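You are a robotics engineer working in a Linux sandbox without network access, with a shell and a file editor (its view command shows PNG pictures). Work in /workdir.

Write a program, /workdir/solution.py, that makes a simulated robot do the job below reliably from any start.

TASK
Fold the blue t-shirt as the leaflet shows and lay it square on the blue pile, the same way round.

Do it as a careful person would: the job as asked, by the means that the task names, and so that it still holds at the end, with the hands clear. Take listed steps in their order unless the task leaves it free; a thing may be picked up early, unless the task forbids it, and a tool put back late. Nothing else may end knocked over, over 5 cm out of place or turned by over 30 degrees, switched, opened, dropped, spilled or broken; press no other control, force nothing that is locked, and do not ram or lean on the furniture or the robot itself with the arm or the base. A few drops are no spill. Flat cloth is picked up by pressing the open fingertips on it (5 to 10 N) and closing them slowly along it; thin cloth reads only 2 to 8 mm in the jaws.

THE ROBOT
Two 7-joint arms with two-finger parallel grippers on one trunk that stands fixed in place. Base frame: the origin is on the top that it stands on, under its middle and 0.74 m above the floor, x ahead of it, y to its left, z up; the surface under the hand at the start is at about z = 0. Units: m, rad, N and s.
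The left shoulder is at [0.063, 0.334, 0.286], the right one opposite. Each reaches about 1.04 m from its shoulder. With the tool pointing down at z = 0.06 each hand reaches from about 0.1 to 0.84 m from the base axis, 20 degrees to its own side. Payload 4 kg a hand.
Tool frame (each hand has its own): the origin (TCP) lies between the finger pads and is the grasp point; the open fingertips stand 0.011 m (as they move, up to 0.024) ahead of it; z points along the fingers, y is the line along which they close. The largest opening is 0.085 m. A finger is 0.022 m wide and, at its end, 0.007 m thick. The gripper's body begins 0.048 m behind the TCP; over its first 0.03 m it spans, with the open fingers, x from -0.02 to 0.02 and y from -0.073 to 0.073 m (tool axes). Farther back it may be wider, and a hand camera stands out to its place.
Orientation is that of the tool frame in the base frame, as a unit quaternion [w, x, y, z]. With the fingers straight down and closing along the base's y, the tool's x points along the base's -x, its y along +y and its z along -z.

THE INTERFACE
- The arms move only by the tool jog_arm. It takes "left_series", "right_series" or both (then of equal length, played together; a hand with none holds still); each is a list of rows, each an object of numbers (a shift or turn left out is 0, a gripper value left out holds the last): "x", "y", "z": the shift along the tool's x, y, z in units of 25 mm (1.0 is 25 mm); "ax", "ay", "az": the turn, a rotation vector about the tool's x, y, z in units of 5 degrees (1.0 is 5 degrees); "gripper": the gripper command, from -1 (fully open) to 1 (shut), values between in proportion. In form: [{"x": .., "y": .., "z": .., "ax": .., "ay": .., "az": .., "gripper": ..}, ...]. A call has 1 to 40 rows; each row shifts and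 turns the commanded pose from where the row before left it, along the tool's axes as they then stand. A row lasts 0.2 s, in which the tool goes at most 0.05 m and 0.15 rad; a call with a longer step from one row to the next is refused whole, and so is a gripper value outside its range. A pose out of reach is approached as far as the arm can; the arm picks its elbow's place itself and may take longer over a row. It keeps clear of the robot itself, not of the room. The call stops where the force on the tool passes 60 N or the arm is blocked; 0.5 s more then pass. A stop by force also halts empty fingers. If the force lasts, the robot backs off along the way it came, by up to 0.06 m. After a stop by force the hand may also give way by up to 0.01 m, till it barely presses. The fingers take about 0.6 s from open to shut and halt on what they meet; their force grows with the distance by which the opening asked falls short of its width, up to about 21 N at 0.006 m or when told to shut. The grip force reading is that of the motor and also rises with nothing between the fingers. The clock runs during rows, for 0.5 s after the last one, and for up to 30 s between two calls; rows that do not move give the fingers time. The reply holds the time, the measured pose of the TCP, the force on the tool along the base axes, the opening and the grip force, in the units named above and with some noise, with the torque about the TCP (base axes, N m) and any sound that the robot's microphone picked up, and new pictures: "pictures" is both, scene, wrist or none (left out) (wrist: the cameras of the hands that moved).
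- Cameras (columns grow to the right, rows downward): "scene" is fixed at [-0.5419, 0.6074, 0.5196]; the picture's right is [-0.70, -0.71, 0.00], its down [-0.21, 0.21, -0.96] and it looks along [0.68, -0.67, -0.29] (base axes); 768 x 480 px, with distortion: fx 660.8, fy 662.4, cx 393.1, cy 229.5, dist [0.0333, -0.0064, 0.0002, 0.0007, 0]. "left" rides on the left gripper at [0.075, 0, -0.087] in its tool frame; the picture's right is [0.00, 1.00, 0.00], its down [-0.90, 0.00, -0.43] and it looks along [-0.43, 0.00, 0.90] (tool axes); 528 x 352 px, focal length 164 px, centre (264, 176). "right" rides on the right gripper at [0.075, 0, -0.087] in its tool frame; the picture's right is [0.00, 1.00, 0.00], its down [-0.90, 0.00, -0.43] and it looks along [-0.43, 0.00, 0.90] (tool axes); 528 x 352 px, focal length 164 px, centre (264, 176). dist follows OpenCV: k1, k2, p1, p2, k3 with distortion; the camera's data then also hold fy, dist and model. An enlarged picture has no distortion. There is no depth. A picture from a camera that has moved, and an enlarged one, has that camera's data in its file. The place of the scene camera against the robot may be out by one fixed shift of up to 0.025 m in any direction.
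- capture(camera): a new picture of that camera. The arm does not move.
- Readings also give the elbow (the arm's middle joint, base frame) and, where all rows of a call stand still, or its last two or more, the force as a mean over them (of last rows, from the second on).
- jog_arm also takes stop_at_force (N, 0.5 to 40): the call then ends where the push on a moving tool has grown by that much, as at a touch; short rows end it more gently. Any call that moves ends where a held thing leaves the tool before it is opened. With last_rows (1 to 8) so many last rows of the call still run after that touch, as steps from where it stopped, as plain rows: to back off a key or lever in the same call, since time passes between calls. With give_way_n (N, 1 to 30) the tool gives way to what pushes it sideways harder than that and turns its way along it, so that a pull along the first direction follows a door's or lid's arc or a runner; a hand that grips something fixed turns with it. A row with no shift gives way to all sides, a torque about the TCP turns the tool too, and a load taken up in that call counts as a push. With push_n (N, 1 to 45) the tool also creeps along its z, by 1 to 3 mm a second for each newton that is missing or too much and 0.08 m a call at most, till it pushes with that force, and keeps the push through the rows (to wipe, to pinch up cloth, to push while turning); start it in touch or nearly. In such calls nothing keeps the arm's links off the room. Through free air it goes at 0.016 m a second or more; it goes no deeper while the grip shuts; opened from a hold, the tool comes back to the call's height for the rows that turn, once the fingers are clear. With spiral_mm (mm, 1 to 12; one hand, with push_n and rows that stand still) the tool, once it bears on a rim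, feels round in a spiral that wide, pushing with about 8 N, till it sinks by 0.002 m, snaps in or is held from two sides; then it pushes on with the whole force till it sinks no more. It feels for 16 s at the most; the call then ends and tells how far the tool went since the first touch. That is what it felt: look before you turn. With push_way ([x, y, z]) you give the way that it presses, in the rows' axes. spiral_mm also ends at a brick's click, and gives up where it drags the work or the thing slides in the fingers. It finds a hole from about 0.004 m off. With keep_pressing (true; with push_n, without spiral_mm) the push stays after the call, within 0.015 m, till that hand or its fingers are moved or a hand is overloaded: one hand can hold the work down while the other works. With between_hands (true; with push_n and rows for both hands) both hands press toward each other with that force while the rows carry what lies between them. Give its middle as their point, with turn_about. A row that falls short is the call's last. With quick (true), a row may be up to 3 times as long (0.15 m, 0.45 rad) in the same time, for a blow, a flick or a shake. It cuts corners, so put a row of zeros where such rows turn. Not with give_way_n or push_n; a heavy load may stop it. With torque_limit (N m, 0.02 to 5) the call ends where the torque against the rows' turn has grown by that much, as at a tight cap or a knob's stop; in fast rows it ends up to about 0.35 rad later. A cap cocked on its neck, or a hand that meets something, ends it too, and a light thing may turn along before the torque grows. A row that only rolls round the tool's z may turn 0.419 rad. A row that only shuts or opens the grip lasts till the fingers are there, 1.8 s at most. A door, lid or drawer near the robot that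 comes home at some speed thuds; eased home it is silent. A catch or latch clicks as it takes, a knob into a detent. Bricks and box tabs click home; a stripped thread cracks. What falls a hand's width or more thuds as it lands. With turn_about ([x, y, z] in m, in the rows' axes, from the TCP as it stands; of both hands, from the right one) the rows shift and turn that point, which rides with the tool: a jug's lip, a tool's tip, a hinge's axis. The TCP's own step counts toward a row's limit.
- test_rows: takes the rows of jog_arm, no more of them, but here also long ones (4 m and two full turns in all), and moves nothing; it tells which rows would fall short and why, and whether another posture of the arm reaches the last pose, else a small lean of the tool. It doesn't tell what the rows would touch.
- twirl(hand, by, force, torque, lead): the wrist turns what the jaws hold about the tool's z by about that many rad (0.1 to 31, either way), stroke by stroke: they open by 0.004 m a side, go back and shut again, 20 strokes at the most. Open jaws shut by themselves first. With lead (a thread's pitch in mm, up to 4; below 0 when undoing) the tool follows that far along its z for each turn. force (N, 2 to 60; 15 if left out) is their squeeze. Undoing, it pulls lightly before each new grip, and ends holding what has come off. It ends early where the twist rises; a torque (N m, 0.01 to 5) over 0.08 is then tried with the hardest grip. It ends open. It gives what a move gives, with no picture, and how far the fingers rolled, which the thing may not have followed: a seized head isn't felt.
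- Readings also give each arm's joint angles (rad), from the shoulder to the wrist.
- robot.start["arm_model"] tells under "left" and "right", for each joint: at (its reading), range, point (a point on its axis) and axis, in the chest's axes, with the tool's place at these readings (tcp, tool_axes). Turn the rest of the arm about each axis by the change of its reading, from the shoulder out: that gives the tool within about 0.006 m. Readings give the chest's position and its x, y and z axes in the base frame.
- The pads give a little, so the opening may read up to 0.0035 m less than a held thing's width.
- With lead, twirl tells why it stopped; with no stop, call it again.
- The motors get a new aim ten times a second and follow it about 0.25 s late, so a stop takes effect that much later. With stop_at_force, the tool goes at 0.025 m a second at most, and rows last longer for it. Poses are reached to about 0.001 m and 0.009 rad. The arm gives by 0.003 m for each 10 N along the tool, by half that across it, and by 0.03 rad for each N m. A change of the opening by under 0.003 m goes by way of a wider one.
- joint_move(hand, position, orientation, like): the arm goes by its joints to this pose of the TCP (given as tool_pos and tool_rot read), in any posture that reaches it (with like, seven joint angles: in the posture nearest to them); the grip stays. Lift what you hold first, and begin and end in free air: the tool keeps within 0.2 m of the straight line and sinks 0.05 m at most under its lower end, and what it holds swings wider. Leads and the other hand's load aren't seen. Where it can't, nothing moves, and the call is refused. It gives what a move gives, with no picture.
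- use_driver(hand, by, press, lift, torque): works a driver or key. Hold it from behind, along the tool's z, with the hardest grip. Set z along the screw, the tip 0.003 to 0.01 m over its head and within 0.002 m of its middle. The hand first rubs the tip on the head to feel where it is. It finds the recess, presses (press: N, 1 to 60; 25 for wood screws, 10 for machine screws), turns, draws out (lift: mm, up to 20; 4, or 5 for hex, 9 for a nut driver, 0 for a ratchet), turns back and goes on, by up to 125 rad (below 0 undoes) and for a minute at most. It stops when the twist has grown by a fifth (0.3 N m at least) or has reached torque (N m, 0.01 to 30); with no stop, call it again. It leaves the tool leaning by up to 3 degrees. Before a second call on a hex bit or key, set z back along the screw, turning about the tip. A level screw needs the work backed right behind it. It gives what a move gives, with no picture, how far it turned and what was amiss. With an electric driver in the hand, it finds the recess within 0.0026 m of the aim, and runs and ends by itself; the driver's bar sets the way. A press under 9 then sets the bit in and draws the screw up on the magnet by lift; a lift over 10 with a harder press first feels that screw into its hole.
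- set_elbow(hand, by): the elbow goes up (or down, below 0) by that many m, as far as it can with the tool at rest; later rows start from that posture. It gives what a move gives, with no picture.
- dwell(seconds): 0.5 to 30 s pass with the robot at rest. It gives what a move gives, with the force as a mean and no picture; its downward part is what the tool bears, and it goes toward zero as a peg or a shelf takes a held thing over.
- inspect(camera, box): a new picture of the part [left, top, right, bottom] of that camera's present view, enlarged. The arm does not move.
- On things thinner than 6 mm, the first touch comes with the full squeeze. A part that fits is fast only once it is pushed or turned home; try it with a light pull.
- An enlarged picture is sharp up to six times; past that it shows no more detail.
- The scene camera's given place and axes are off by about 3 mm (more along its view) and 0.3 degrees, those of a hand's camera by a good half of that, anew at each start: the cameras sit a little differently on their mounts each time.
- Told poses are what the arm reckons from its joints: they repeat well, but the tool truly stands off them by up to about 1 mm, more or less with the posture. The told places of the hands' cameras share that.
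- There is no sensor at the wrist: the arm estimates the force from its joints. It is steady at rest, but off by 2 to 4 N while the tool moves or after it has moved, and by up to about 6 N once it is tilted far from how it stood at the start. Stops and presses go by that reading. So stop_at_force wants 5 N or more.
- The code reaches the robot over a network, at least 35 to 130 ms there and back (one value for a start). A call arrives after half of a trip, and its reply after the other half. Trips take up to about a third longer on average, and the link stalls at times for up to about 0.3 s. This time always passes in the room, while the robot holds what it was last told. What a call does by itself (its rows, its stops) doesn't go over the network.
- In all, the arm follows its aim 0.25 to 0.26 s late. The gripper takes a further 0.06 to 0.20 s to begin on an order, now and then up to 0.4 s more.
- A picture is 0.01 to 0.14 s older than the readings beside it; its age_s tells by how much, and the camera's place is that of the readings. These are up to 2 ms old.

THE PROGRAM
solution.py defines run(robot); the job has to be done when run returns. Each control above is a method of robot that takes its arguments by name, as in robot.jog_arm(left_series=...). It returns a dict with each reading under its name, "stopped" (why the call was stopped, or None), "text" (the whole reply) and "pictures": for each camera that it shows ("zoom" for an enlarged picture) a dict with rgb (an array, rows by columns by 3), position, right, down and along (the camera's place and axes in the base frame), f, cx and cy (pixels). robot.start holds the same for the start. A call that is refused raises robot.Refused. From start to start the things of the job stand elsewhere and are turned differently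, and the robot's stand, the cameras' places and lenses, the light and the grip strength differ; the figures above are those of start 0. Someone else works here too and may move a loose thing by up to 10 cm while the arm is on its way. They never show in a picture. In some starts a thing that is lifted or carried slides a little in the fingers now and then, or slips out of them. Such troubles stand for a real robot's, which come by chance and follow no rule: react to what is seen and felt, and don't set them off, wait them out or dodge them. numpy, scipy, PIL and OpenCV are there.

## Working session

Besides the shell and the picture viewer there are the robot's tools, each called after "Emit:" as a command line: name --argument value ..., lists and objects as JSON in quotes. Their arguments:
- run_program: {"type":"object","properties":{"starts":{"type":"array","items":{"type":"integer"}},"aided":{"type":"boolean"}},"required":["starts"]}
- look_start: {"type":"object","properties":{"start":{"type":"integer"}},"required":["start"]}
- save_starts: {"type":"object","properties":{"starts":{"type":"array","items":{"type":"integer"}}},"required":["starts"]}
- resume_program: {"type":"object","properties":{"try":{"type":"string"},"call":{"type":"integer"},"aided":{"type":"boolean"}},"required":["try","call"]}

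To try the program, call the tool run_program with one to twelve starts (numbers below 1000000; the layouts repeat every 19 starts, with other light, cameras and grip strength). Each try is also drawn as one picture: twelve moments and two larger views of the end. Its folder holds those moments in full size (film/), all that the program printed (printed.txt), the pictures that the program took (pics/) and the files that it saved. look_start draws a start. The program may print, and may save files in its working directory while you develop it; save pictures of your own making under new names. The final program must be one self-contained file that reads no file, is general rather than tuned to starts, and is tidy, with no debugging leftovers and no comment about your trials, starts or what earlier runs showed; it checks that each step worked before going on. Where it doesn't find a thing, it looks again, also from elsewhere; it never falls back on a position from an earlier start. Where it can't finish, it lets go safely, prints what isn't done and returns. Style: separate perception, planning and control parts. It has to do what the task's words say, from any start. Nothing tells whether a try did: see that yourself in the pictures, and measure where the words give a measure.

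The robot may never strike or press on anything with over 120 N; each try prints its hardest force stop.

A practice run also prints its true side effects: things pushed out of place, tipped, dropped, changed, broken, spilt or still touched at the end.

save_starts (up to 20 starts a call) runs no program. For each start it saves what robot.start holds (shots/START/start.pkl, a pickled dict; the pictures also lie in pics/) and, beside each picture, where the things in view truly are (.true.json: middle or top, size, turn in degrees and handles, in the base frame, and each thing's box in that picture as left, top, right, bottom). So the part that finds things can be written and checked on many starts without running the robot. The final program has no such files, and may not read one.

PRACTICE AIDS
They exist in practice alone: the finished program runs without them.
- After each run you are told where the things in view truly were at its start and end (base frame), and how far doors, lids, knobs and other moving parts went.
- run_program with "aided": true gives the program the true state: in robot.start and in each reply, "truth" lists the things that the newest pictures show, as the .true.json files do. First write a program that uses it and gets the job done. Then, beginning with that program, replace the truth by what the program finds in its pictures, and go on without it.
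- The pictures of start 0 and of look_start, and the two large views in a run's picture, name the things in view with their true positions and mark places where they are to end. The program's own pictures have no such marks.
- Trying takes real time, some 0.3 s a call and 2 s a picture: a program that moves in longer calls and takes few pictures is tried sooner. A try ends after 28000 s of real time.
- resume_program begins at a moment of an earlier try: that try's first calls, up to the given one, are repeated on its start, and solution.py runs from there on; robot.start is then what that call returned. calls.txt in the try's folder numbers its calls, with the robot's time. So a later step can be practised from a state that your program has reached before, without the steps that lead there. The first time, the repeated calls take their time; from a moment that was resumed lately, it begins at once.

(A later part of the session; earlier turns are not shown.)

```bash
cd /workdir && ls src dev && wc -l src/* && cat dev/x_var.py
```

```text
dev:
build.py
core0.py
e1.py
e2.py
e3.py
e4.py
e5.py
e6.py
e7.py
e8.py
e9.py
ed.py
ex.py
fake.py
kin.py
lay.py
lib0.py
mk_dry.py
mont.py
pl.py
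shim.py
show.sh
src_022
t1.py
t2.py
t3.py
t4.py
t5.py
t6.py
t7.py
t8.py
t9.py
top.py
tv.py
v.py
x_dry.py
x_jm.py
x_survey.py
x_truthhem.py
x_var.py

src:
a_geometry.py
b1_room.py
b2_shirt.py
c_arms.py
d_strokes.py
e_control.py
f_job.py
  120 src/a_geometry.py
  185 src/b1_room.py
  133 src/b2_shirt.py
  215 src/c_arms.py
  435 src/d_strokes.py
  144 src/e_control.py
  271 src/f_job.py
 1503 total
_V={54:(1,0,.085,.062,.05,45),53:(1,45,.085,.045,.0,45),43:(1,90,.085,.075,.05,45),39:(0,0,.11,.062,.0,15),45:(1,45,.065,.045,.05,45),49:(1,90,.11,.062,.05,45),
    66:(1,45,.085,.062,.05,45),46:(1,0,.065,.075,.0,15),41:(0,45,.085,.062,.06,45),38:(1,0,.11,.062,.0,45),51:(0,90,.085,.045,.0,20),56:(1,45,.11,.075,.05,60)}
STAY,HEM_ANGLE,SLEEVE_SPOT,PAIR,OVERSHOOT,_l=_V[START]; HEM_ANGLE*=DEG; TurnOver.lean=_l*DEG
```

```bash
cd /workdir && cat src/d_strokes.py
```

```text
# ======================================================================================================================
# Planning: strokes
# ======================================================================================================================

APPROACH = .115
MARGIN = .02
SAFE_STRAIN = .75
STAY = 1.


@dataclass
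class Pinch:
    """A hold on an edge of the cloth. One finger pins it, `bite` inside the edge; the other sweeps in from `clear` outside.

    `thickness` is that of the pressed cloth and `floor` the height of what it lies on. `run` is the way along the edge that
    ends up pointing to the other hand.
    """
    edge: np.ndarray
    inward: np.ndarray
    bite: float = .022
    clear: float = .006
    thickness: float = .002
    floor: float = 0.
    run: np.ndarray = None

    @property
    def gap(self):
        return self.bite + self.clear

    @property
    def held(self):
        """The place of the cloth that ends up at the shut fingertips."""
        return self.edge + self.inward * self.bite

    @property
    def point(self):
        return self.held - self.inward * self.gap / 2 * (1 - STAY)

    @property
    def height(self):
        return self.floor + .7 * self.thickness

    @property
    def lean(self):
        """The lean of the wrist that sets the outer finger on the floor while the inner one is on the cloth."""
        return -self.inward * self.thickness / (self.gap + FINGER_THICKNESS)


@dataclass
class Track:
    """The way of one hand's shut fingertips, with the hand's turn since the pinch and the lean of its wrist."""
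    tips: np.ndarray
    turned: np.ndarray
    lean: np.ndarray


class Stroke:
    """One move of the cloth with one hand or both, from the pinches to the release.

    `tracks` gives the ideal tracks for a batch of settings. `starts` are settings to begin the search from, and `scales`
    tell how far a setting may stray for one unit of cost. `play` tells the same, in degrees, for the hand at the pinch, on
    the way and at the release: its yaw, its lean along the fingers' width and its lean along their closing line. The fingers
    let go by `opening` and go on by `parting` as they draw back.
    """
    pinches = ()
    starts = np.zeros((1, 0))
    scales = np.zeros(0)
    play = ((8, 10, 1.5), (8, 15, 20), (6, 12, 10))
    phases = ()
    speed = .15
    opening = .05
    parting = 0.

    def tracks(self, settings):
        raise NotImplementedError

    def faults(self, settings, tracks, room):
        """What speaks against the settings for the cloth's sake."""
        return np.zeros((len(settings), 0))


@dataclass
class Plan:
    """For each hand: its pinch, its first posture and its poses. These run from over the pinch to clear of the cloth."""
    stroke: Stroke
    settings: np.ndarray
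    pinches: dict
    postures: dict
    poses: dict
    cost: float
    strain: float
    mode: np.ndarray
    freedom: np.ndarray

    @property
    def safe(self):
        return self.strain < SAFE_STRAIN


class Planner:
    """Bends a stroke's ideal tracks as little as it can till both arms can follow them freely."""
    PER_HAND = 10
    # For each round of the search: how many options stay in it, and how hard strains count.
    ROUNDS = ((16, .7), (12, .7), (10, .7), (8, 1.5), (6, 1.5), (5, 1.5), (4, 3), (4, 3), (3, 3), (2, 6), (2, 6), (2, 6), (1, 6))

    def __init__(self, arms, room):
        self.arms, self.room, self.stiffness = arms, room, 1.

    def plan(self, stroke, begun=None):
        """Tries both ways to share the pinches and both sides for each camera, and refines the most promising.

        With the plan `begun`, the hands keep the hold that they took in it.
        """
        options = list(itertools.product(stroke.starts, [begun.mode] if begun else itertools.product((0, 1), repeat=3)))
        starts, modes = np.array([start for start, _ in options]), np.array([mode for _, mode in options])
        x = np.zeros((len(modes), 2 * self.PER_HAND + len(stroke.scales)))
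        free = np.ones(x.shape[1])
        if begun:
            x += begun.freedom
            free[:4] = free[self.PER_HAND:self.PER_HAND + 4] = 0
        self.stiffness = self.ROUNDS[0][1]
        costs = (self.judge(stroke, starts, modes, x)[0] ** 2).sum(1)
        for staying, self.stiffness in self.ROUNDS:
            best = np.argsort(costs)[:staying]
            starts, modes, x = starts[best], modes[best], x[best]
            x, costs = self.improve(stroke, starts, modes, x, free)
        best = [np.argmin(costs)]
        _, strain, settings, poses, postures = self.judge(stroke, starts[best], modes[best], x[best])
        return Plan(stroke, settings[0], dict(zip(HANDS[::1 - 2 * modes[best[0], 0]], stroke.pinches)),
                    {hand: postures[hand][0] for hand in HANDS},
                    {hand: list(zip(poses[hand][0][0], poses[hand][1][0])) for hand in HANDS},
                    costs.min(), strain.max(), modes[best[0]], x[best[0]])

    def improve(self, stroke, starts, modes, x, free):
        """One Levenberg-Marquardt step for every option."""
        def residuals(trials):
            repeats = trials.shape[1]
            found = self.judge(stroke, starts.repeat(repeats, 0), modes.repeat(repeats, 0), trials.reshape(-1, size))[0]
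            return found.reshape(len(x), repeats, -1)

        size, nudge = x.shape[1], .02
        found = residuals(x[:, None] + nudge * np.eye(size + 1, size, -1))
        slopes = np.clip((found[:, 1:] - found[:, :1]) / nudge, -200, 200) * free[:, None]
        normal, gradient = slopes @ slopes.swapaxes(1, 2), slopes @ found[:, 0, :, None]
        steps = [np.zeros_like(x)]
        for damping, share in ((0, 1), (0, .5), (0, .15), (5, 1), (40, 1), (400, 1), (4000, 1)):
            step = -np.linalg.solve(normal + np.diag(damping + 1 - free), gradient)[..., 0]
            steps.append(share * step / np.maximum(np.abs(step).max(1, keepdims=True) / 1.5, 1))
        trials = x[:, None] + np.stack(steps, 1)
        costs = (residuals(trials) ** 2).sum(2)
        return trials[np.arange(len(x)), costs.argmin(1)], costs.min(1)

    def judge(self, stroke, starts, modes, x):
        """Residuals of a batch of candidates. A strain of 1 stands for a touch or a joint at its stop."""
        settings = starts + x[:, 2 * self.PER_HAND:] * stroke.scales
        tracks = stroke.tracks(settings)
        poses, firsts = {}, {}
        for k, hand in enumerate(HANDS):
            own = x[:, k * self.PER_HAND:(k + 1) * self.PER_HAND]
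            idle, role = np.divmod(modes[:, 0] ^ k, len(tracks))
            position, rotation = poses[hand] = self.hand_poses(stroke, tracks, role, modes[:, 1 + k], own[:, 1:])
            position[idle > 0], rotation[idle > 0] = REST[hand]
            firsts[hand] = self.arms[hand].posture(position[:, 0], rotation[:, 0], .6 * own[:, 0])
        postures, strains = self.follow(firsts, poses)
        crossed = np.maximum(poses['right'][0][:, [0, -1], 1] - poses['left'][0][:, [0, -1], 1], 0) / .1
        residuals = np.hstack([x, self.stiffness * strains.reshape(len(x), -1), crossed,
                               stroke.faults(settings, tracks, self.room)])
        return residuals, strains, settings, poses, postures

    def follow(self, firsts, poses):
        """The postures in which the arms follow batches of poses, and the strains on the way."""
        postures, centres, strains = {}, {}, []
        for hand in HANDS:
            arm, (position, rotation) = self.arms[hand], poses[hand]
            aim, q = arm.within_reach(position, rotation), [firsts[hand]]
            for t in range(1, aim.shape[1]):
                nearer = (q[-1] + arm.step(q[-1], aim[:, t], rotation[:, t])) / 2
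                for _ in range(2):
                    nearer = arm.step(nearer, aim[:, t], rotation[:, t])
                q.append(nearer)
            q = postures[hand] = np.stack(q, 1)
            centres[hand] = arm.spheres(q)
            strains += [*(1 - self.room.gaps(centres[hand]) / MARGIN), (arm.stretch(position, rotation) - .982) / .02,
                        *np.moveaxis(1 - arm.room_in_joints(q) / JOINT_MARGINS, -1, 0)]
        strains.append(1 - between(centres['left'], centres['right']) / MARGIN)
        return postures, np.maximum(np.stack(strains, 1), 0)

    def is_free(self, postures, paths):
        """Whether the hands can go from these postures through these lists of poses; a hand without one stays."""
        count, poses = max(map(len, paths.values())), {}
        for hand in HANDS:
            now = self.arms[hand].pose(postures[hand])
            poses[hand] = [np.array(part)[None] for part in zip(now, *paths.get(hand, [now] * count))]
        strains = self.follow({hand: postures[hand][None] for hand in HANDS}, poses)[1]
        return bool(np.all(strains <= np.maximum(strains[..., :1] + .1, 1.1)))

    @staticmethod
    def hand_poses(stroke, tracks, role, camera_side, freedom):
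        """TCP positions and rotations of the hand that takes the pinch numbered `role`."""
        def own(name, *shape):
            both = [np.broadcast_to(getattr(track, name), (len(role), len(stroke.phases)) + shape) for track in tracks]
            return np.stack(both)[role, np.arange(len(role))]

        blend = np.maximum(1 - np.abs(np.array(stroke.phases)[:, None] - np.arange(3)), 0)
        knots = freedom.reshape(-1, 3, 3) * np.array(stroke.play) * DEG
        knots[:, 1:, 0] += knots[:, :1, 0]
        extra = blend @ knots
        first = np.array([bearing(pinch.inward) for pinch in stroke.pinches])[role] + math.pi * (camera_side - .5)
        yaw = first[:, None] + own('turned') + extra[..., 0]
        side = heading(yaw)
        lean = own('lean', 2) + blend[:, :1] * np.array([pinch.lean for pinch in stroke.pinches])[role, None]
        rotation = tool_frame(yaw, lean + extra[..., 1:2] * side + extra[..., 2:] * left_of(side))
        corner = FINGER_WIDTH / 2 * np.abs(rotation[..., 2, :1])
        position = own('tips', 3) - TIP * rotation[..., 2] + UP * corner
        over = position[:, :1] - APPROACH * rotation[:, :1, :, 2]
        off = position[:, -1:] - .04 * rotation[:, -1:, :, 2] + raised(stroke.parting * unit(lean[:, -1:]), 0.)
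        rotation = rotation[:, [0, *range(len(stroke.phases)), -1, -1]]
        return np.concatenate([over, position, off, off + .07 * UP], 1), rotation


class Fold(Stroke):
    """Carries an edge over a crease. `crease` has its first axis pointing the way that the edge goes."""

    def __init__(self, pinches, crease, lean, landing, pull):
        self.pinches = pinches
        share = np.linspace(0, 1, 9)
        self.phases = 2 * share
        self.ideal = []
        middle = np.mean([crease.local(pinch.point)[1] for pinch in pinches])
        for pinch in pinches:
            start, side = crease.local(pinch.point)
            radius = -crease.local(pinch.held)[0]
            ahead = -radius * np.cos(math.pi * share) + (start + radius) * np.maximum(1 - 4 * share, 0)
            arch = np.sin(math.pi * share)
            height = pinch.height + (landing - pinch.height) * share + min(radius + .006, .78 * radius + .018) * arch
            side = side + np.sign(side - middle) * pull * np.minimum(4 * share, 1)
            self.ideal.append(Track(raised(crease.world(np.stack([ahead, side], -1)), height), 0 * share,
                                    lean * share[:, None] * crease.along))

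    def tracks(self, settings):
        return self.ideal


class Drag(Stroke):
    """Draws the cloth along by an edge, as from the frame `source` to the frame `target`."""
    speed = .08
    opening = .04
    parting = .015

    def __init__(self, pinches, source, target):
        self.pinches, self.phases = pinches, np.linspace(0, 2, 5)
        share = np.array([0, .1, .5, .8, 1])
        self.ideal = []
        for pinch in pinches:
            way = target.world(source.local(pinch.held)) - pinch.point
            tips = raised(pinch.point + share[:, None] * way, pinch.height + .008 * np.sign(share))
            self.ideal.append(Track(tips, share * wrap(target.angle - source.angle), -40 * DEG * share[:, None] * pinch.inward))

    def tracks(self, settings):
        return self.ideal


class Lay(Stroke):
    """Lifts the cloth by two pinches till it hangs free, and draws it down flat with the hands going ahead of it.

    The settings are where the middle between the hands ends, how far the line between them turns, the way of the hands (1 to
    the left of the line from the first pinch to the second, -1 to its right), the detour that they make in carrying, and how
    far the cloth slides once it has touched down.
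    """
    RISE, CARRY, SINK = 4, 8, 7
    play = ((10, 10, 2), (20, 25, 30), (12, 18, 15))
    speed = .22
    parting = .02
    detour, slide = (0, 0), .08
    drop, floor, lean, landing = SHIRT_LENGTH, 0., 25 * DEG, .012
    widest = None
    footprint = None

    def __init__(self, pinches, span, end, ways, scales):
        self.pinches, self.span = pinches, span
        self.line = bearing(pinches[1].point - pinches[0].point)
        starts = [[*end.origin, wrap(end.angle - way * math.pi / 2 - self.line) + round_trip, way, *self.detour, self.slide]
                  for way in ways for round_trip in (0, -2 * math.pi, 2 * math.pi)]
        self.starts = np.array([start for start in starts if abs(start[2]) < 240 * DEG])
        self.scales = np.r_[scales, 0, .12, .12, .025]
        self.phases = np.r_[np.linspace(0, 1, self.RISE + 1), np.ones(self.CARRY), np.linspace(1, 2, self.SINK + 1)[1:]]

    def end(self, settings):
        return Frame(settings[..., None, :2], (self.line + settings[..., 2] + settings[..., 3] * math.pi / 2)[..., None])

    def tracks(self, settings):
        def ramp(before, count):
            return np.clip((np.arange(len(self.phases)) - before) / count, 0, 1)

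        def sinking(*values):
            return np.interp(sink, (0, 1 / self.SINK, 1 - 1 / self.SINK, 1), values)

        rise, carry, sink = ramp(0, self.RISE), ramp(self.RISE - 1, self.CARRY), ramp(self.RISE + self.CARRY, self.SINK)
        first, second = (pinch.point for pinch in self.pinches)
        end = self.end(settings)
        behind = sinking(self.drop + .02, self.drop - .045, .04, 0) + settings[:, 6:] * sinking(1, 1, 0, 0)
        height = self.floor + sinking(self.drop + .02, self.drop - .03, self.landing + .008, self.landing)
        height = self.pinches[0].height * (1 - rise) + height * rise
        middle = (first + second) / 2 * (1 - carry[:, None]) + (end.origin - behind[..., None] * end.along) * carry[:, None]
        middle = middle + settings[:, None, 4:6] * np.sin(math.pi * carry)[:, None]
        turned = settings[:, 2:3] * carry
        spread = ramp(self.RISE + self.CARRY - 1, 1) if self.widest else rise
        span = length(second - first) * (1 - spread) + self.span * spread * sinking(1, 1, 1, .97)
        lean = (.6 * rise + .4 * sink)[:, None] * self.lean * heading(self.line + turned + settings[:, 3:4] * math.pi / 2)
        tracks = []
        for pinch, sign in zip(self.pinches, (-1, 1)):
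            twist = 0 if pinch.run is None else wrap(bearing(sign * (first - second)) - bearing(pinch.run))
            tips = raised(middle + sign * span[:, None] / 2 * heading(self.line + turned), height)
            tracks.append(Track(tips, turned + twist * rise, lean))
        return tracks

    def faults(self, settings, tracks, room):
        """The cloth has to hang clear of everything and to come down on free table."""
        carried = slice(self.RISE, self.RISE + self.CARRY + 1)
        first, second = (track.tips[:, carried] for track in tracks)
        hanging = np.concatenate([first + share * (second - first) - self.drop * UP for share in (0, .5, 1)], 1)
        faults = [(.02 - room.distances(hanging).min(0)) / .04]
        if self.footprint is not None:
            faults.append((.015 - room.distances(raised(self.end(settings).world(self.footprint), .02)).min(0)) / .015)
        return np.maximum(np.hstack(faults), 0)


class Shake(Lay):
    """Lays crumpled cloth out near `place` by two of its tips; the hands find by feel how far apart they can go."""
    play = ((25, 14, 4), (35, 25, 35), (25, 20, 20))
    drop, landing, widest = .41, .02, .45

    def __init__(self, tips, place):
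        pinches = [Pinch(*tip, bite=.028, thickness=.003) for tip in tips]
        span = max(length(tips[0][0] - tips[1][0]), .3)
        self.footprint = np.array([(-back * self.drop, side * (span + back * .12)) for back in np.linspace(0, 1, 6)
                                   for side in np.linspace(-.5, .5, 5)])
        super().__init__(pinches, span, Frame(place.world((self.drop, 0)), place.angle), (1, -1), (.04, .04, .3))


HEM_ANGLE = 0.


class HemLay(Lay):
    """Lays the shirt face down on `place` by the corners of its hem, or only somewhere near if it need not be `exact`."""
    drop = SHIRT_LENGTH - .01

    def __init__(self, frame, corners, face_up, place, edge=None, exact=True):
        pinches = []
        for side, corner in zip((-1, 1), corners):
            inward = heading(frame.angle - side * HEM_ANGLE)
            spot = corner + .016 * (frame.along - side * frame.across)
            pinches.append(Pinch(edge(spot, -inward) if edge else spot - .016 * inward, inward, run=-side * frame.across))
        self.widest = 1.07 * (HEM_WIDTH - .034)
        if not exact:
            self.footprint = (.02, 0) - SHIRT_SPOTS
        super().__init__(pinches, self.widest, Frame(place.world((.02, 0)), place.angle + math.pi), (-1 if face_up else 1,),
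                         (.006, .006, .03) if exact else (.04, .04, .3))


OVERSHOOT = .05


class TurnOver(Lay):
    """Lays the folded shirt on the pile by its collar end, on a way that passes well ahead of the trunk."""
    detour, slide = (.11, 0), .05
    lean, landing, opening = 45 * DEG, .016, .04

    def __init__(self, packet, setback, pile, edge=None):
        frame, half = packet.frame, packet.size[0] / 2
        pinches = []
        for spot in frame.world([(half - setback, -PAIR), (half - setback, PAIR)]):
            rim = edge(spot, frame.along) if edge else spot
            pinches.append(Pinch(rim, -frame.along, np.clip((rim - spot) @ frame.along, 0, .02) + BITE, thickness=.004))
        self.drop, self.floor = 2 * half - setback - BITE + .005, pile.top
        end = Frame(pile.frame.world((half - setback - BITE + OVERSHOOT, 0)), pile.frame.angle)
        super().__init__(pinches, 2 * PAIR * 1.07, end, (1,), (.008, .008, .04))


def roomiest_place(room, angle):
    """The frame, turned by `angle`, in which the spread shirt and the hands that fold it have the most room."""
    x, y = np.meshgrid(np.arange(.1, .45, .01), np.arange(-.25, .25, .01))
    frames = Frame(np.stack([x.ravel(), y.ravel()], -1)[:, None] - SHIRT_LENGTH / 2 * heading(angle), angle)
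    pinches = frames.world([(s, sign * w) for sign in (-1, 1) for s, w in ((.02, .14), (.31, .19), (.41, .07), (0, .07))])
    cloth = np.maximum(.02 - room.distances(raised(frames.world(SHIRT_SPOTS), .02)).min(0), 0)
    cloth /= np.where(np.abs(SHIRT_SPOTS[:, 1]) > .18, .025, .01)
    hands = np.maximum(.1 - room.distances(raised(pinches, .1)).min(0), 0) / .04
    columns = np.array([start[:2] for start, _, _ in TRUNK[-4::2]])
    cramped = np.maximum(.27 - length(pinches[:, :, None] - columns).min(-1), 0) / .06
    costs = (np.hstack([cloth, hands, cramped]) ** 2).sum(1)
    return Frame(frames.origin[costs.argmin(), 0], angle), costs.min()


# ======================================================================================================================
# Planning: the leaflet's steps as strokes
# ======================================================================================================================

HEM_SHORT = .012
PAIR = .062
BITE = .02
SLEEVE_SPOT = .085


def side_fold(frame, long, side, edge=None):
    """Folds in the side toward `side` of the frame's second axis. `edge` finds the cloth's edge; without it, it is ideal."""
    outward = side * frame.across
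    spots = frame.world([(.025, side * .15), (long - SLEEVE_SPOT, side * .17)])
    pinches = [Pinch(edge(spot, outward) if edge else spot, -outward) for spot in spots]
    return Fold(pinches, Frame(frame.world((0, side * HALF_WIDTH)), bearing(-outward)), 25 * DEG, .012, .004)


def hem_fold(frame, long, edge=None):
    spots = frame.world([(0, -.068), (0, .068)])
    pinches = [Pinch(edge(spot, -frame.along) if edge else spot, frame.along, thickness=.003) for spot in spots]
    return Fold(pinches, Frame(frame.world(((long - HEM_SHORT) / 2, 0)), frame.angle), 35 * DEG, .022, .004)


def choose_place(planner):
    """Where to spread the shirt so that all of its folds and the way to the pile suit the arms."""
    room, places = planner.room, []
    around = room.pile.frame.angle + math.pi
    options = sorted((roomiest_place(room, around + turned) for turned in np.arange(-40, 141, 10) * DEG), key=lambda o: o[1])
    for place, cost in options[:7]:
        packet = Pile(Frame(place.world((SHIRT_LENGTH - room.pile.size[0] / 2, 0)), place.angle), room.pile.size, 0.)
        for stroke in (side_fold(place, SHIRT_LENGTH, -1), side_fold(place, SHIRT_LENGTH, 1), hem_fold(place, SHIRT_LENGTH),
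                       TurnOver(packet, .02, room.pile), HemLay(place, place.world([(0, -.15), (0, .15)]), False, place)):
            if places and cost > min(places)[0]:
                break
            plan = planner.plan(stroke)
            cost += plan.cost + 30 * plan.strain
        places.append((cost, len(places), place))
        log('place', round(place.angle / DEG), place.world((.216, 0)), cost)  #D
    return min(places)[2]
```

```bash
cd /workdir && cat src/f_job.py
```

```text
# ======================================================================================================================
# The job
# ======================================================================================================================

class Job:
    def __init__(self, robot):
        self.body = Body(robot)
        self.room = self.body.room
        self.planner = Planner(self.body.arms, self.room)
        self.place = None

    # Looking

    def survey(self):
        body, room = self.body, self.room
        pictures = [body.robot.start['pictures'][hand] for hand in HANDS]
        body.play({hand: [(raised(position, .4), rotation), (REST[hand][0], rotation)]
                   for hand, (position, rotation) in body.aims.items()}, .2)
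        body.rest()
        pictures += [body.picture(hand) for hand in HANDS]
        for hand, lean in (('right', (-25, 0)), ('left', (-25, 0)), ('right', (0, 25)), ('left', (0, -25)), (None, None)):
            room.leaflet = find_leaflet(pictures)
            sightings = [(picture, pile) for picture in pictures if (pile := find_pile(picture))]
            if room.leaflet and sightings:
                break
            if not hand:
                raise Trouble('the leaflet or the pile is nowhere to be seen')
            position, rotation = body.aims[hand]
            body.play({hand: [(position - .05 * UP, turn(raised(left_of(np.array(lean) * DEG), 0.)) @ rotation)]})
            pictures.append(body.picture(hand))
            body.play({hand: [(position, rotation)]})
        room.pile, room.walls = sightings[-1][1], find_walls(pictures, room.leaflet)
        picture = self.over_pile()
        if pile := find_pile(picture):
            room.pile = find_pile(picture, pile_height(sightings + [(picture, pile)]) + .003) or pile
        log('pile', room.pile)  #D
        self.place = choose_place(self.planner)
        log('STATE', [(n.tolist(), float(o)) for n, o in room.walls], *[(f.origin.tolist(), float(f.angle)) for f in (room.leaflet, room.pile.frame, self.place)], room.pile.size.tolist(), room.pile.top)  #D
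        keep('room', pics=pictures + [picture], state=(room.walls, *[(f.origin, f.angle) for f in (room.leaflet, room.pile.frame, self.place)], room.pile.size, room.pile.top))  #D

    def over_pile(self):
        """A picture of the pile from straight above."""
        middle = self.room.pile.frame.origin
        outward = unit(middle - self.body.arms['right'].shoulder[:2])
        over = raised(middle - .06 * outward, .33), tool_frame(bearing(outward))
        self.body.travel(self.body.reaching(dict(REST, right=over)))
        return self.body.close_up('right', raised(middle, self.room.pile.top), .19)

    def look(self):
        self.body.rest()
        cloth = find_cloth(self.body.picture('left'), self.room)
        if not cloth:
            raise Trouble('the shirt is nowhere to be seen')
        picture = self.body.close_up('left', raised(cloth.middle, 0.), length(cloth.outline - cloth.middle).max() + .01)
        keep('look', pic=picture)  #D
        return find_cloth(picture, self.room) or cloth

    # Handling

    def plan(self, stroke, begun=None):
        plan = self.planner.plan(stroke, begun)
        log('PLAN', type(stroke).__name__, 'cost %.1f strain %.2f' % (plan.cost, plan.strain), plan.mode, plan.settings, [[round(math.degrees(math.acos(-plan.poses[h][i][1][2, 2]))) for i in (1, len(plan.poses[h]) // 2, -2)] for h in HANDS])  #D
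        return plan

    def take_hold(self, plan, cloth):
        """Pinches as planned, after a last look from close by at the edges of `cloth`."""
        body = self.body
        if not plan.safe:
            raise Trouble('the arms have no room for the next move')
        shifts = dict.fromkeys(plan.pinches, 0.)

        def pose(hand, back=0., shut=0.):
            pinch, (position, rotation) = plan.pinches[hand], plan.poses[hand][1]
            inward = shifts[hand] - STAY * (pinch.gap - shut) / 2
            return position + raised(inward * pinch.inward, tip_ahead(pinch.gap - shut) - TIP) - back * rotation[:, 2], rotation

        body.travel({hand: plan.postures[hand][0] for hand in HANDS})
        body.play({hand: [pose(hand, .055)] for hand in shifts}, gaps={hand: pinch.gap for hand, pinch in plan.pinches.items()})
        for hand, pinch in plan.pinches.items():
            picture = body.picture(hand)
            keep('hover', pic=picture, point=pinch.point, inward=pinch.inward, gap=pinch.gap)  #D
            shifts[hand] = edge_shift(picture, cloth, pinch.edge, pinch.inward) if cloth else 0.
            if shifts[hand] is None:
                raise Missed('the shirt has moved')
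        body.play({hand: [pose(hand, back) for back in (.03, .012, .004, 0)] for hand in shifts}, .2)
        sweeps = {hand: pinch.gap - .007 for hand, pinch in plan.pinches.items()}
        shares = np.linspace(0, 1, int(min(sweeps.values()) / .0034) + 1)[1:]
        body.play({hand: [pose(hand, 0., share * sweeps[hand]) for share in shares] for hand in shifts},
                  gaps=dict.fromkeys(shifts, .007))
        body.set_fingers(dict.fromkeys(shifts, 0.))
        if min(map(body.gap, shifts)) < .001:
            raise Missed('a pinch came up empty')

    def follow(self, plan, first, last):
        """Plays a part of a plan in short legs, each checked from the postures that the arms have truly taken."""
        body = self.body
        numbers = np.arange(len(plan.poses['left']))[first:last]
        for leg in np.array_split(numbers, math.ceil(len(numbers) / 8)):
            paths = {hand: [plan.poses[hand][k] for k in leg] for hand in plan.pinches}
            log('dev', *[np.abs(body.postures()[h] - plan.postures[h][leg[0] - 1]).max() for h in HANDS])  #D
            if not self.planner.is_free(body.postures(), paths):
                log('REPOSTURE')  #D
                for hand in paths:
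                    body.swing(hand, plan.postures[hand][leg[0] - 1])
                if not self.planner.is_free(body.postures(), paths):
                    raise Trouble('an arm has strayed from its planned way')
            body.play(paths, plan.stroke.speed)
            if min(map(body.gap, paths)) < .0007:
                raise Trouble('the cloth has slipped from the fingers')

    def release(self, plan):
        self.body.set_fingers(dict.fromkeys(plan.pinches, plan.stroke.opening))
        self.follow(plan, -2, None)

    def perform(self, plan, cloth):
        stroke, first = plan.stroke, 2
        self.take_hold(plan, cloth)
        if isinstance(stroke, Lay):
            first = Lay.RISE + Lay.CARRY + 1
            if stroke.widest:
                self.follow(plan, 2, first)
                stroke.span = self.feel_span(stroke.widest)
                stroke.starts = (plan.settings - plan.freedom[-len(stroke.scales):] * stroke.scales)[None]
                plan = self.plan(stroke, plan)
                if not plan.safe:
                    raise Trouble('the arms have no room to lay the shirt out')
            else:
                self.follow(plan, 2, first)
                keep('hang', pics=[self.body.picture(c) for c in ('scene', 'left', 'right')])  #D
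        self.follow(plan, first, -2)
        keep('held', pics=[self.body.picture(hand) for hand in plan.pinches])  #D
        self.release(plan)

    def feel_span(self, widest):
        """Moves the hands apart till the cloth pulls on them. Gives the span at which it is just taut."""
        body, pulls = self.body, []
        while True:
            tips = [body.aims[hand][0] + TIP * body.aims[hand][1][:, 2] for hand in HANDS]
            span, line = length(tips[0] - tips[1]), unit(tips[0] - tips[1])
            step = min(.022, widest - span)
            paths = {hand: [(body.aims[hand][0] + sign * step / 2 * line, body.aims[hand][1])] for hand, sign in zip(HANDS, (1, -1))}
            if step < .003 or not self.planner.is_free(body.postures(), paths):
                return span
            body.play(paths)
            pulls.append(np.subtract(body.reading['right_wrist_force'], body.reading['left_wrist_force']) @ line / 2)
            log('pull', span + step, pulls[-1])  #D
            if pulls[-1] > min(min(pulls), 2.) + 3.:
                return span + step - .028

    def let_go(self):
        body = self.body
        body.set_fingers(dict.fromkeys(HANDS, .04))
        body.play({hand: [(position - .08 * rotation[:, 2] * (position[2] < .2), rotation)] for hand, (position, rotation) in body.aims.items()})

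    def attempt(self, step, *arguments):
        """Takes a step, anew if the hands miss the cloth."""
        for tries_left in (2, 1, 0):
            try:
                return step(*arguments)
            except Missed as missed:
                log('MISSED', missed)  #D
                if not tries_left:
                    raise
                self.let_go()
                self.cloth = self.look()

    # The leaflet's steps

    def shake_plan(self, cloth):
        """A plan to take the cloth by two tips far apart; of open cloth, by two that lie along one side."""
        def worth(pair):
            across = Frame(pair[0][0], bearing(pair[1][0] - pair[0][0])).local(cloth.outline)[:, 1]
            return length(pair[0][0] - pair[1][0]) - 1.5 * (cloth.area > .06) * min(across.max(), -across.min())

        tips = [tip for tip in cloth.tips() if self.room.distances(raised(tip[0], .06)).min() > .035]
        plans = []
        for pair in sorted(itertools.combinations(tips, 2), key=worth, reverse=True)[:8]:
            plan = self.plan(Shake(pair, self.place))
            plans.append((plan.cost + 1000 * (not plan.safe) - 1000 * worth(pair), len(plans), plan))
            if plan.safe and plan.cost < 40:
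                break
        return min(plans)[2]

    def see(self, folded=()):
        shirt = find_shirt(self.cloth, folded, self.frame if folded else None)
        self.frame = shirt.frame
        log('SHIRT', round(shirt.frame.angle / DEG), 'area %.3f L %.3f collar %.3f sun %.1f' % (self.cloth.area, shirt.length, shirt.collar_width, self.cloth.sun_showing), np.percentile(shirt.misses, (50, 90)), [[round(1000 * shirt.frame.local(self.cloth.edge(shirt.frame.world((s, sg * .12)), sg * shirt.frame.across, .04, .15))[1]) for s in (.03, .12, .2, .27, .31, .35)] for sg in (1, -1)])  #D
        return shirt

    def spread_once(self):
        """One more lay toward the flat shirt. Tells whether it is there already."""
        shirt, cloth = self.see(), self.cloth
        frame, corners = shirt.frame, [shirt.hem_corner(side) for side in (-1, 1)]
        hem = frame.local(corners[1]) - frame.local(corners[0])
        flat = np.percentile(shirt.misses, 90) < .018 and .06 < shirt.collar_width < .12 and hem[1] > .26 and abs(hem[0]) < .025
        placed = abs(wrap(frame.angle - self.place.angle)) < 9 * DEG and length(frame.origin - self.place.origin) < .035
        if flat and placed and not shirt.face_up:
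            return True
        plan = None
        if cloth.area > .085 and np.median(shirt.misses) < (.025 if cloth.print else .012) and hem[1] > .16:
            for exact in (True, False):
                plan = self.plan(HemLay(frame, corners, shirt.face_up, self.place, cloth.edge, exact))
                if plan.safe and plan.cost < 60:
                    break
        self.perform(plan if plan and plan.safe and plan.cost < 120 else self.shake_plan(cloth), cloth)
        self.cloth = self.look()
        return False

    def fold_side(self, side, folded):
        shirt = self.see(folded)
        self.perform(self.plan(side_fold(shirt.frame, shirt.length, side, self.cloth.edge)), self.cloth)
        self.cloth = self.look()

    def tuck_in(self):
        """Folds in whatever sticks out furthest at a side. Tells whether nothing does."""
        frame = self.see((1, -1)).frame
        local = frame.local(self.cloth.outline)
        s, w = local[np.argmax(np.abs(local[:, 1]))]
        out, inward = abs(w) - HALF_WIDTH, -np.sign(w) * frame.across
        if out < .014:
            return True
        pinch = Pinch(frame.world((s, w)), inward, min(out, .022))
        crease = Frame(pinch.held + inward * max(out - pinch.bite, .008), bearing(inward))
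        self.perform(self.plan(Fold([pinch], crease, 25 * DEG, .018, 0.)), self.cloth)
        self.cloth = self.look()
        return False

    def fold_hem(self):
        shirt = self.see((1, -1))
        frame, cloth = shirt.frame, self.cloth
        shoulders = [cloth.edge(frame.world((shirt.length, w)), frame.along, .006) for w in (-PAIR, PAIR)]
        self.setback = shirt.length - frame.local(shoulders)[:, 0].mean()
        self.perform(self.plan(hem_fold(frame, shirt.length, cloth.edge)), cloth)
        self.cloth = self.look()

    def turn_over(self):
        self.packet = Pile(*box_round(self.cloth.outline, self.frame.angle), 0.)
        log('PACKET', self.packet.size, 'fill', self.cloth.area / self.packet.size.prod(), 'setback', self.setback)  #D
        self.perform(self.plan(TurnOver(self.packet, self.setback, self.room.pile, self.cloth.edge)), self.cloth)

    def square_up(self, act):
        pile, half = self.room.pile, self.packet.size[0] / 2
        picture = self.over_pile()
        keep('final', pics=[picture, self.body.picture('scene')])  #D
        view = TopView(picture, pile.frame.origin, .25, pile.top + .03)
        printed = view.find_print(view.inside(max(view.garments(), key=area)))[1]
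        if not printed:
            raise Trouble('the print does not show')
        frame = Frame(printed.world((NECK_TO_SUN - half, 0)), printed.angle)
        log('ONPILE', pile.frame.local(frame.origin), round(wrap(frame.angle - pile.frame.angle) / DEG))  #D
        if act and pile.frame.local(frame.origin)[0] > .012:
            pinch = Pinch(frame.world((-half, 0)), frame.along, .022, .012, .005, pile.top + .002)
            self.perform(self.plan(Drag([pinch], frame, pile.frame)), None)
            return False
        return True

    def do(self):
        self.survey()
        self.cloth = self.look()
        if not any(self.attempt(self.spread_once) for _ in range(5)):
            raise Trouble('the shirt will not lie flat')
        self.attempt(self.fold_side, 1, ())
        self.attempt(self.fold_side, -1, (1,))
        any(self.attempt(self.tuck_in) for _ in range(2))
        self.attempt(self.fold_hem)
        self.attempt(self.turn_over)
        self.square_up(True) or self.square_up(False)


def run(robot):
    Job(robot).do()
```

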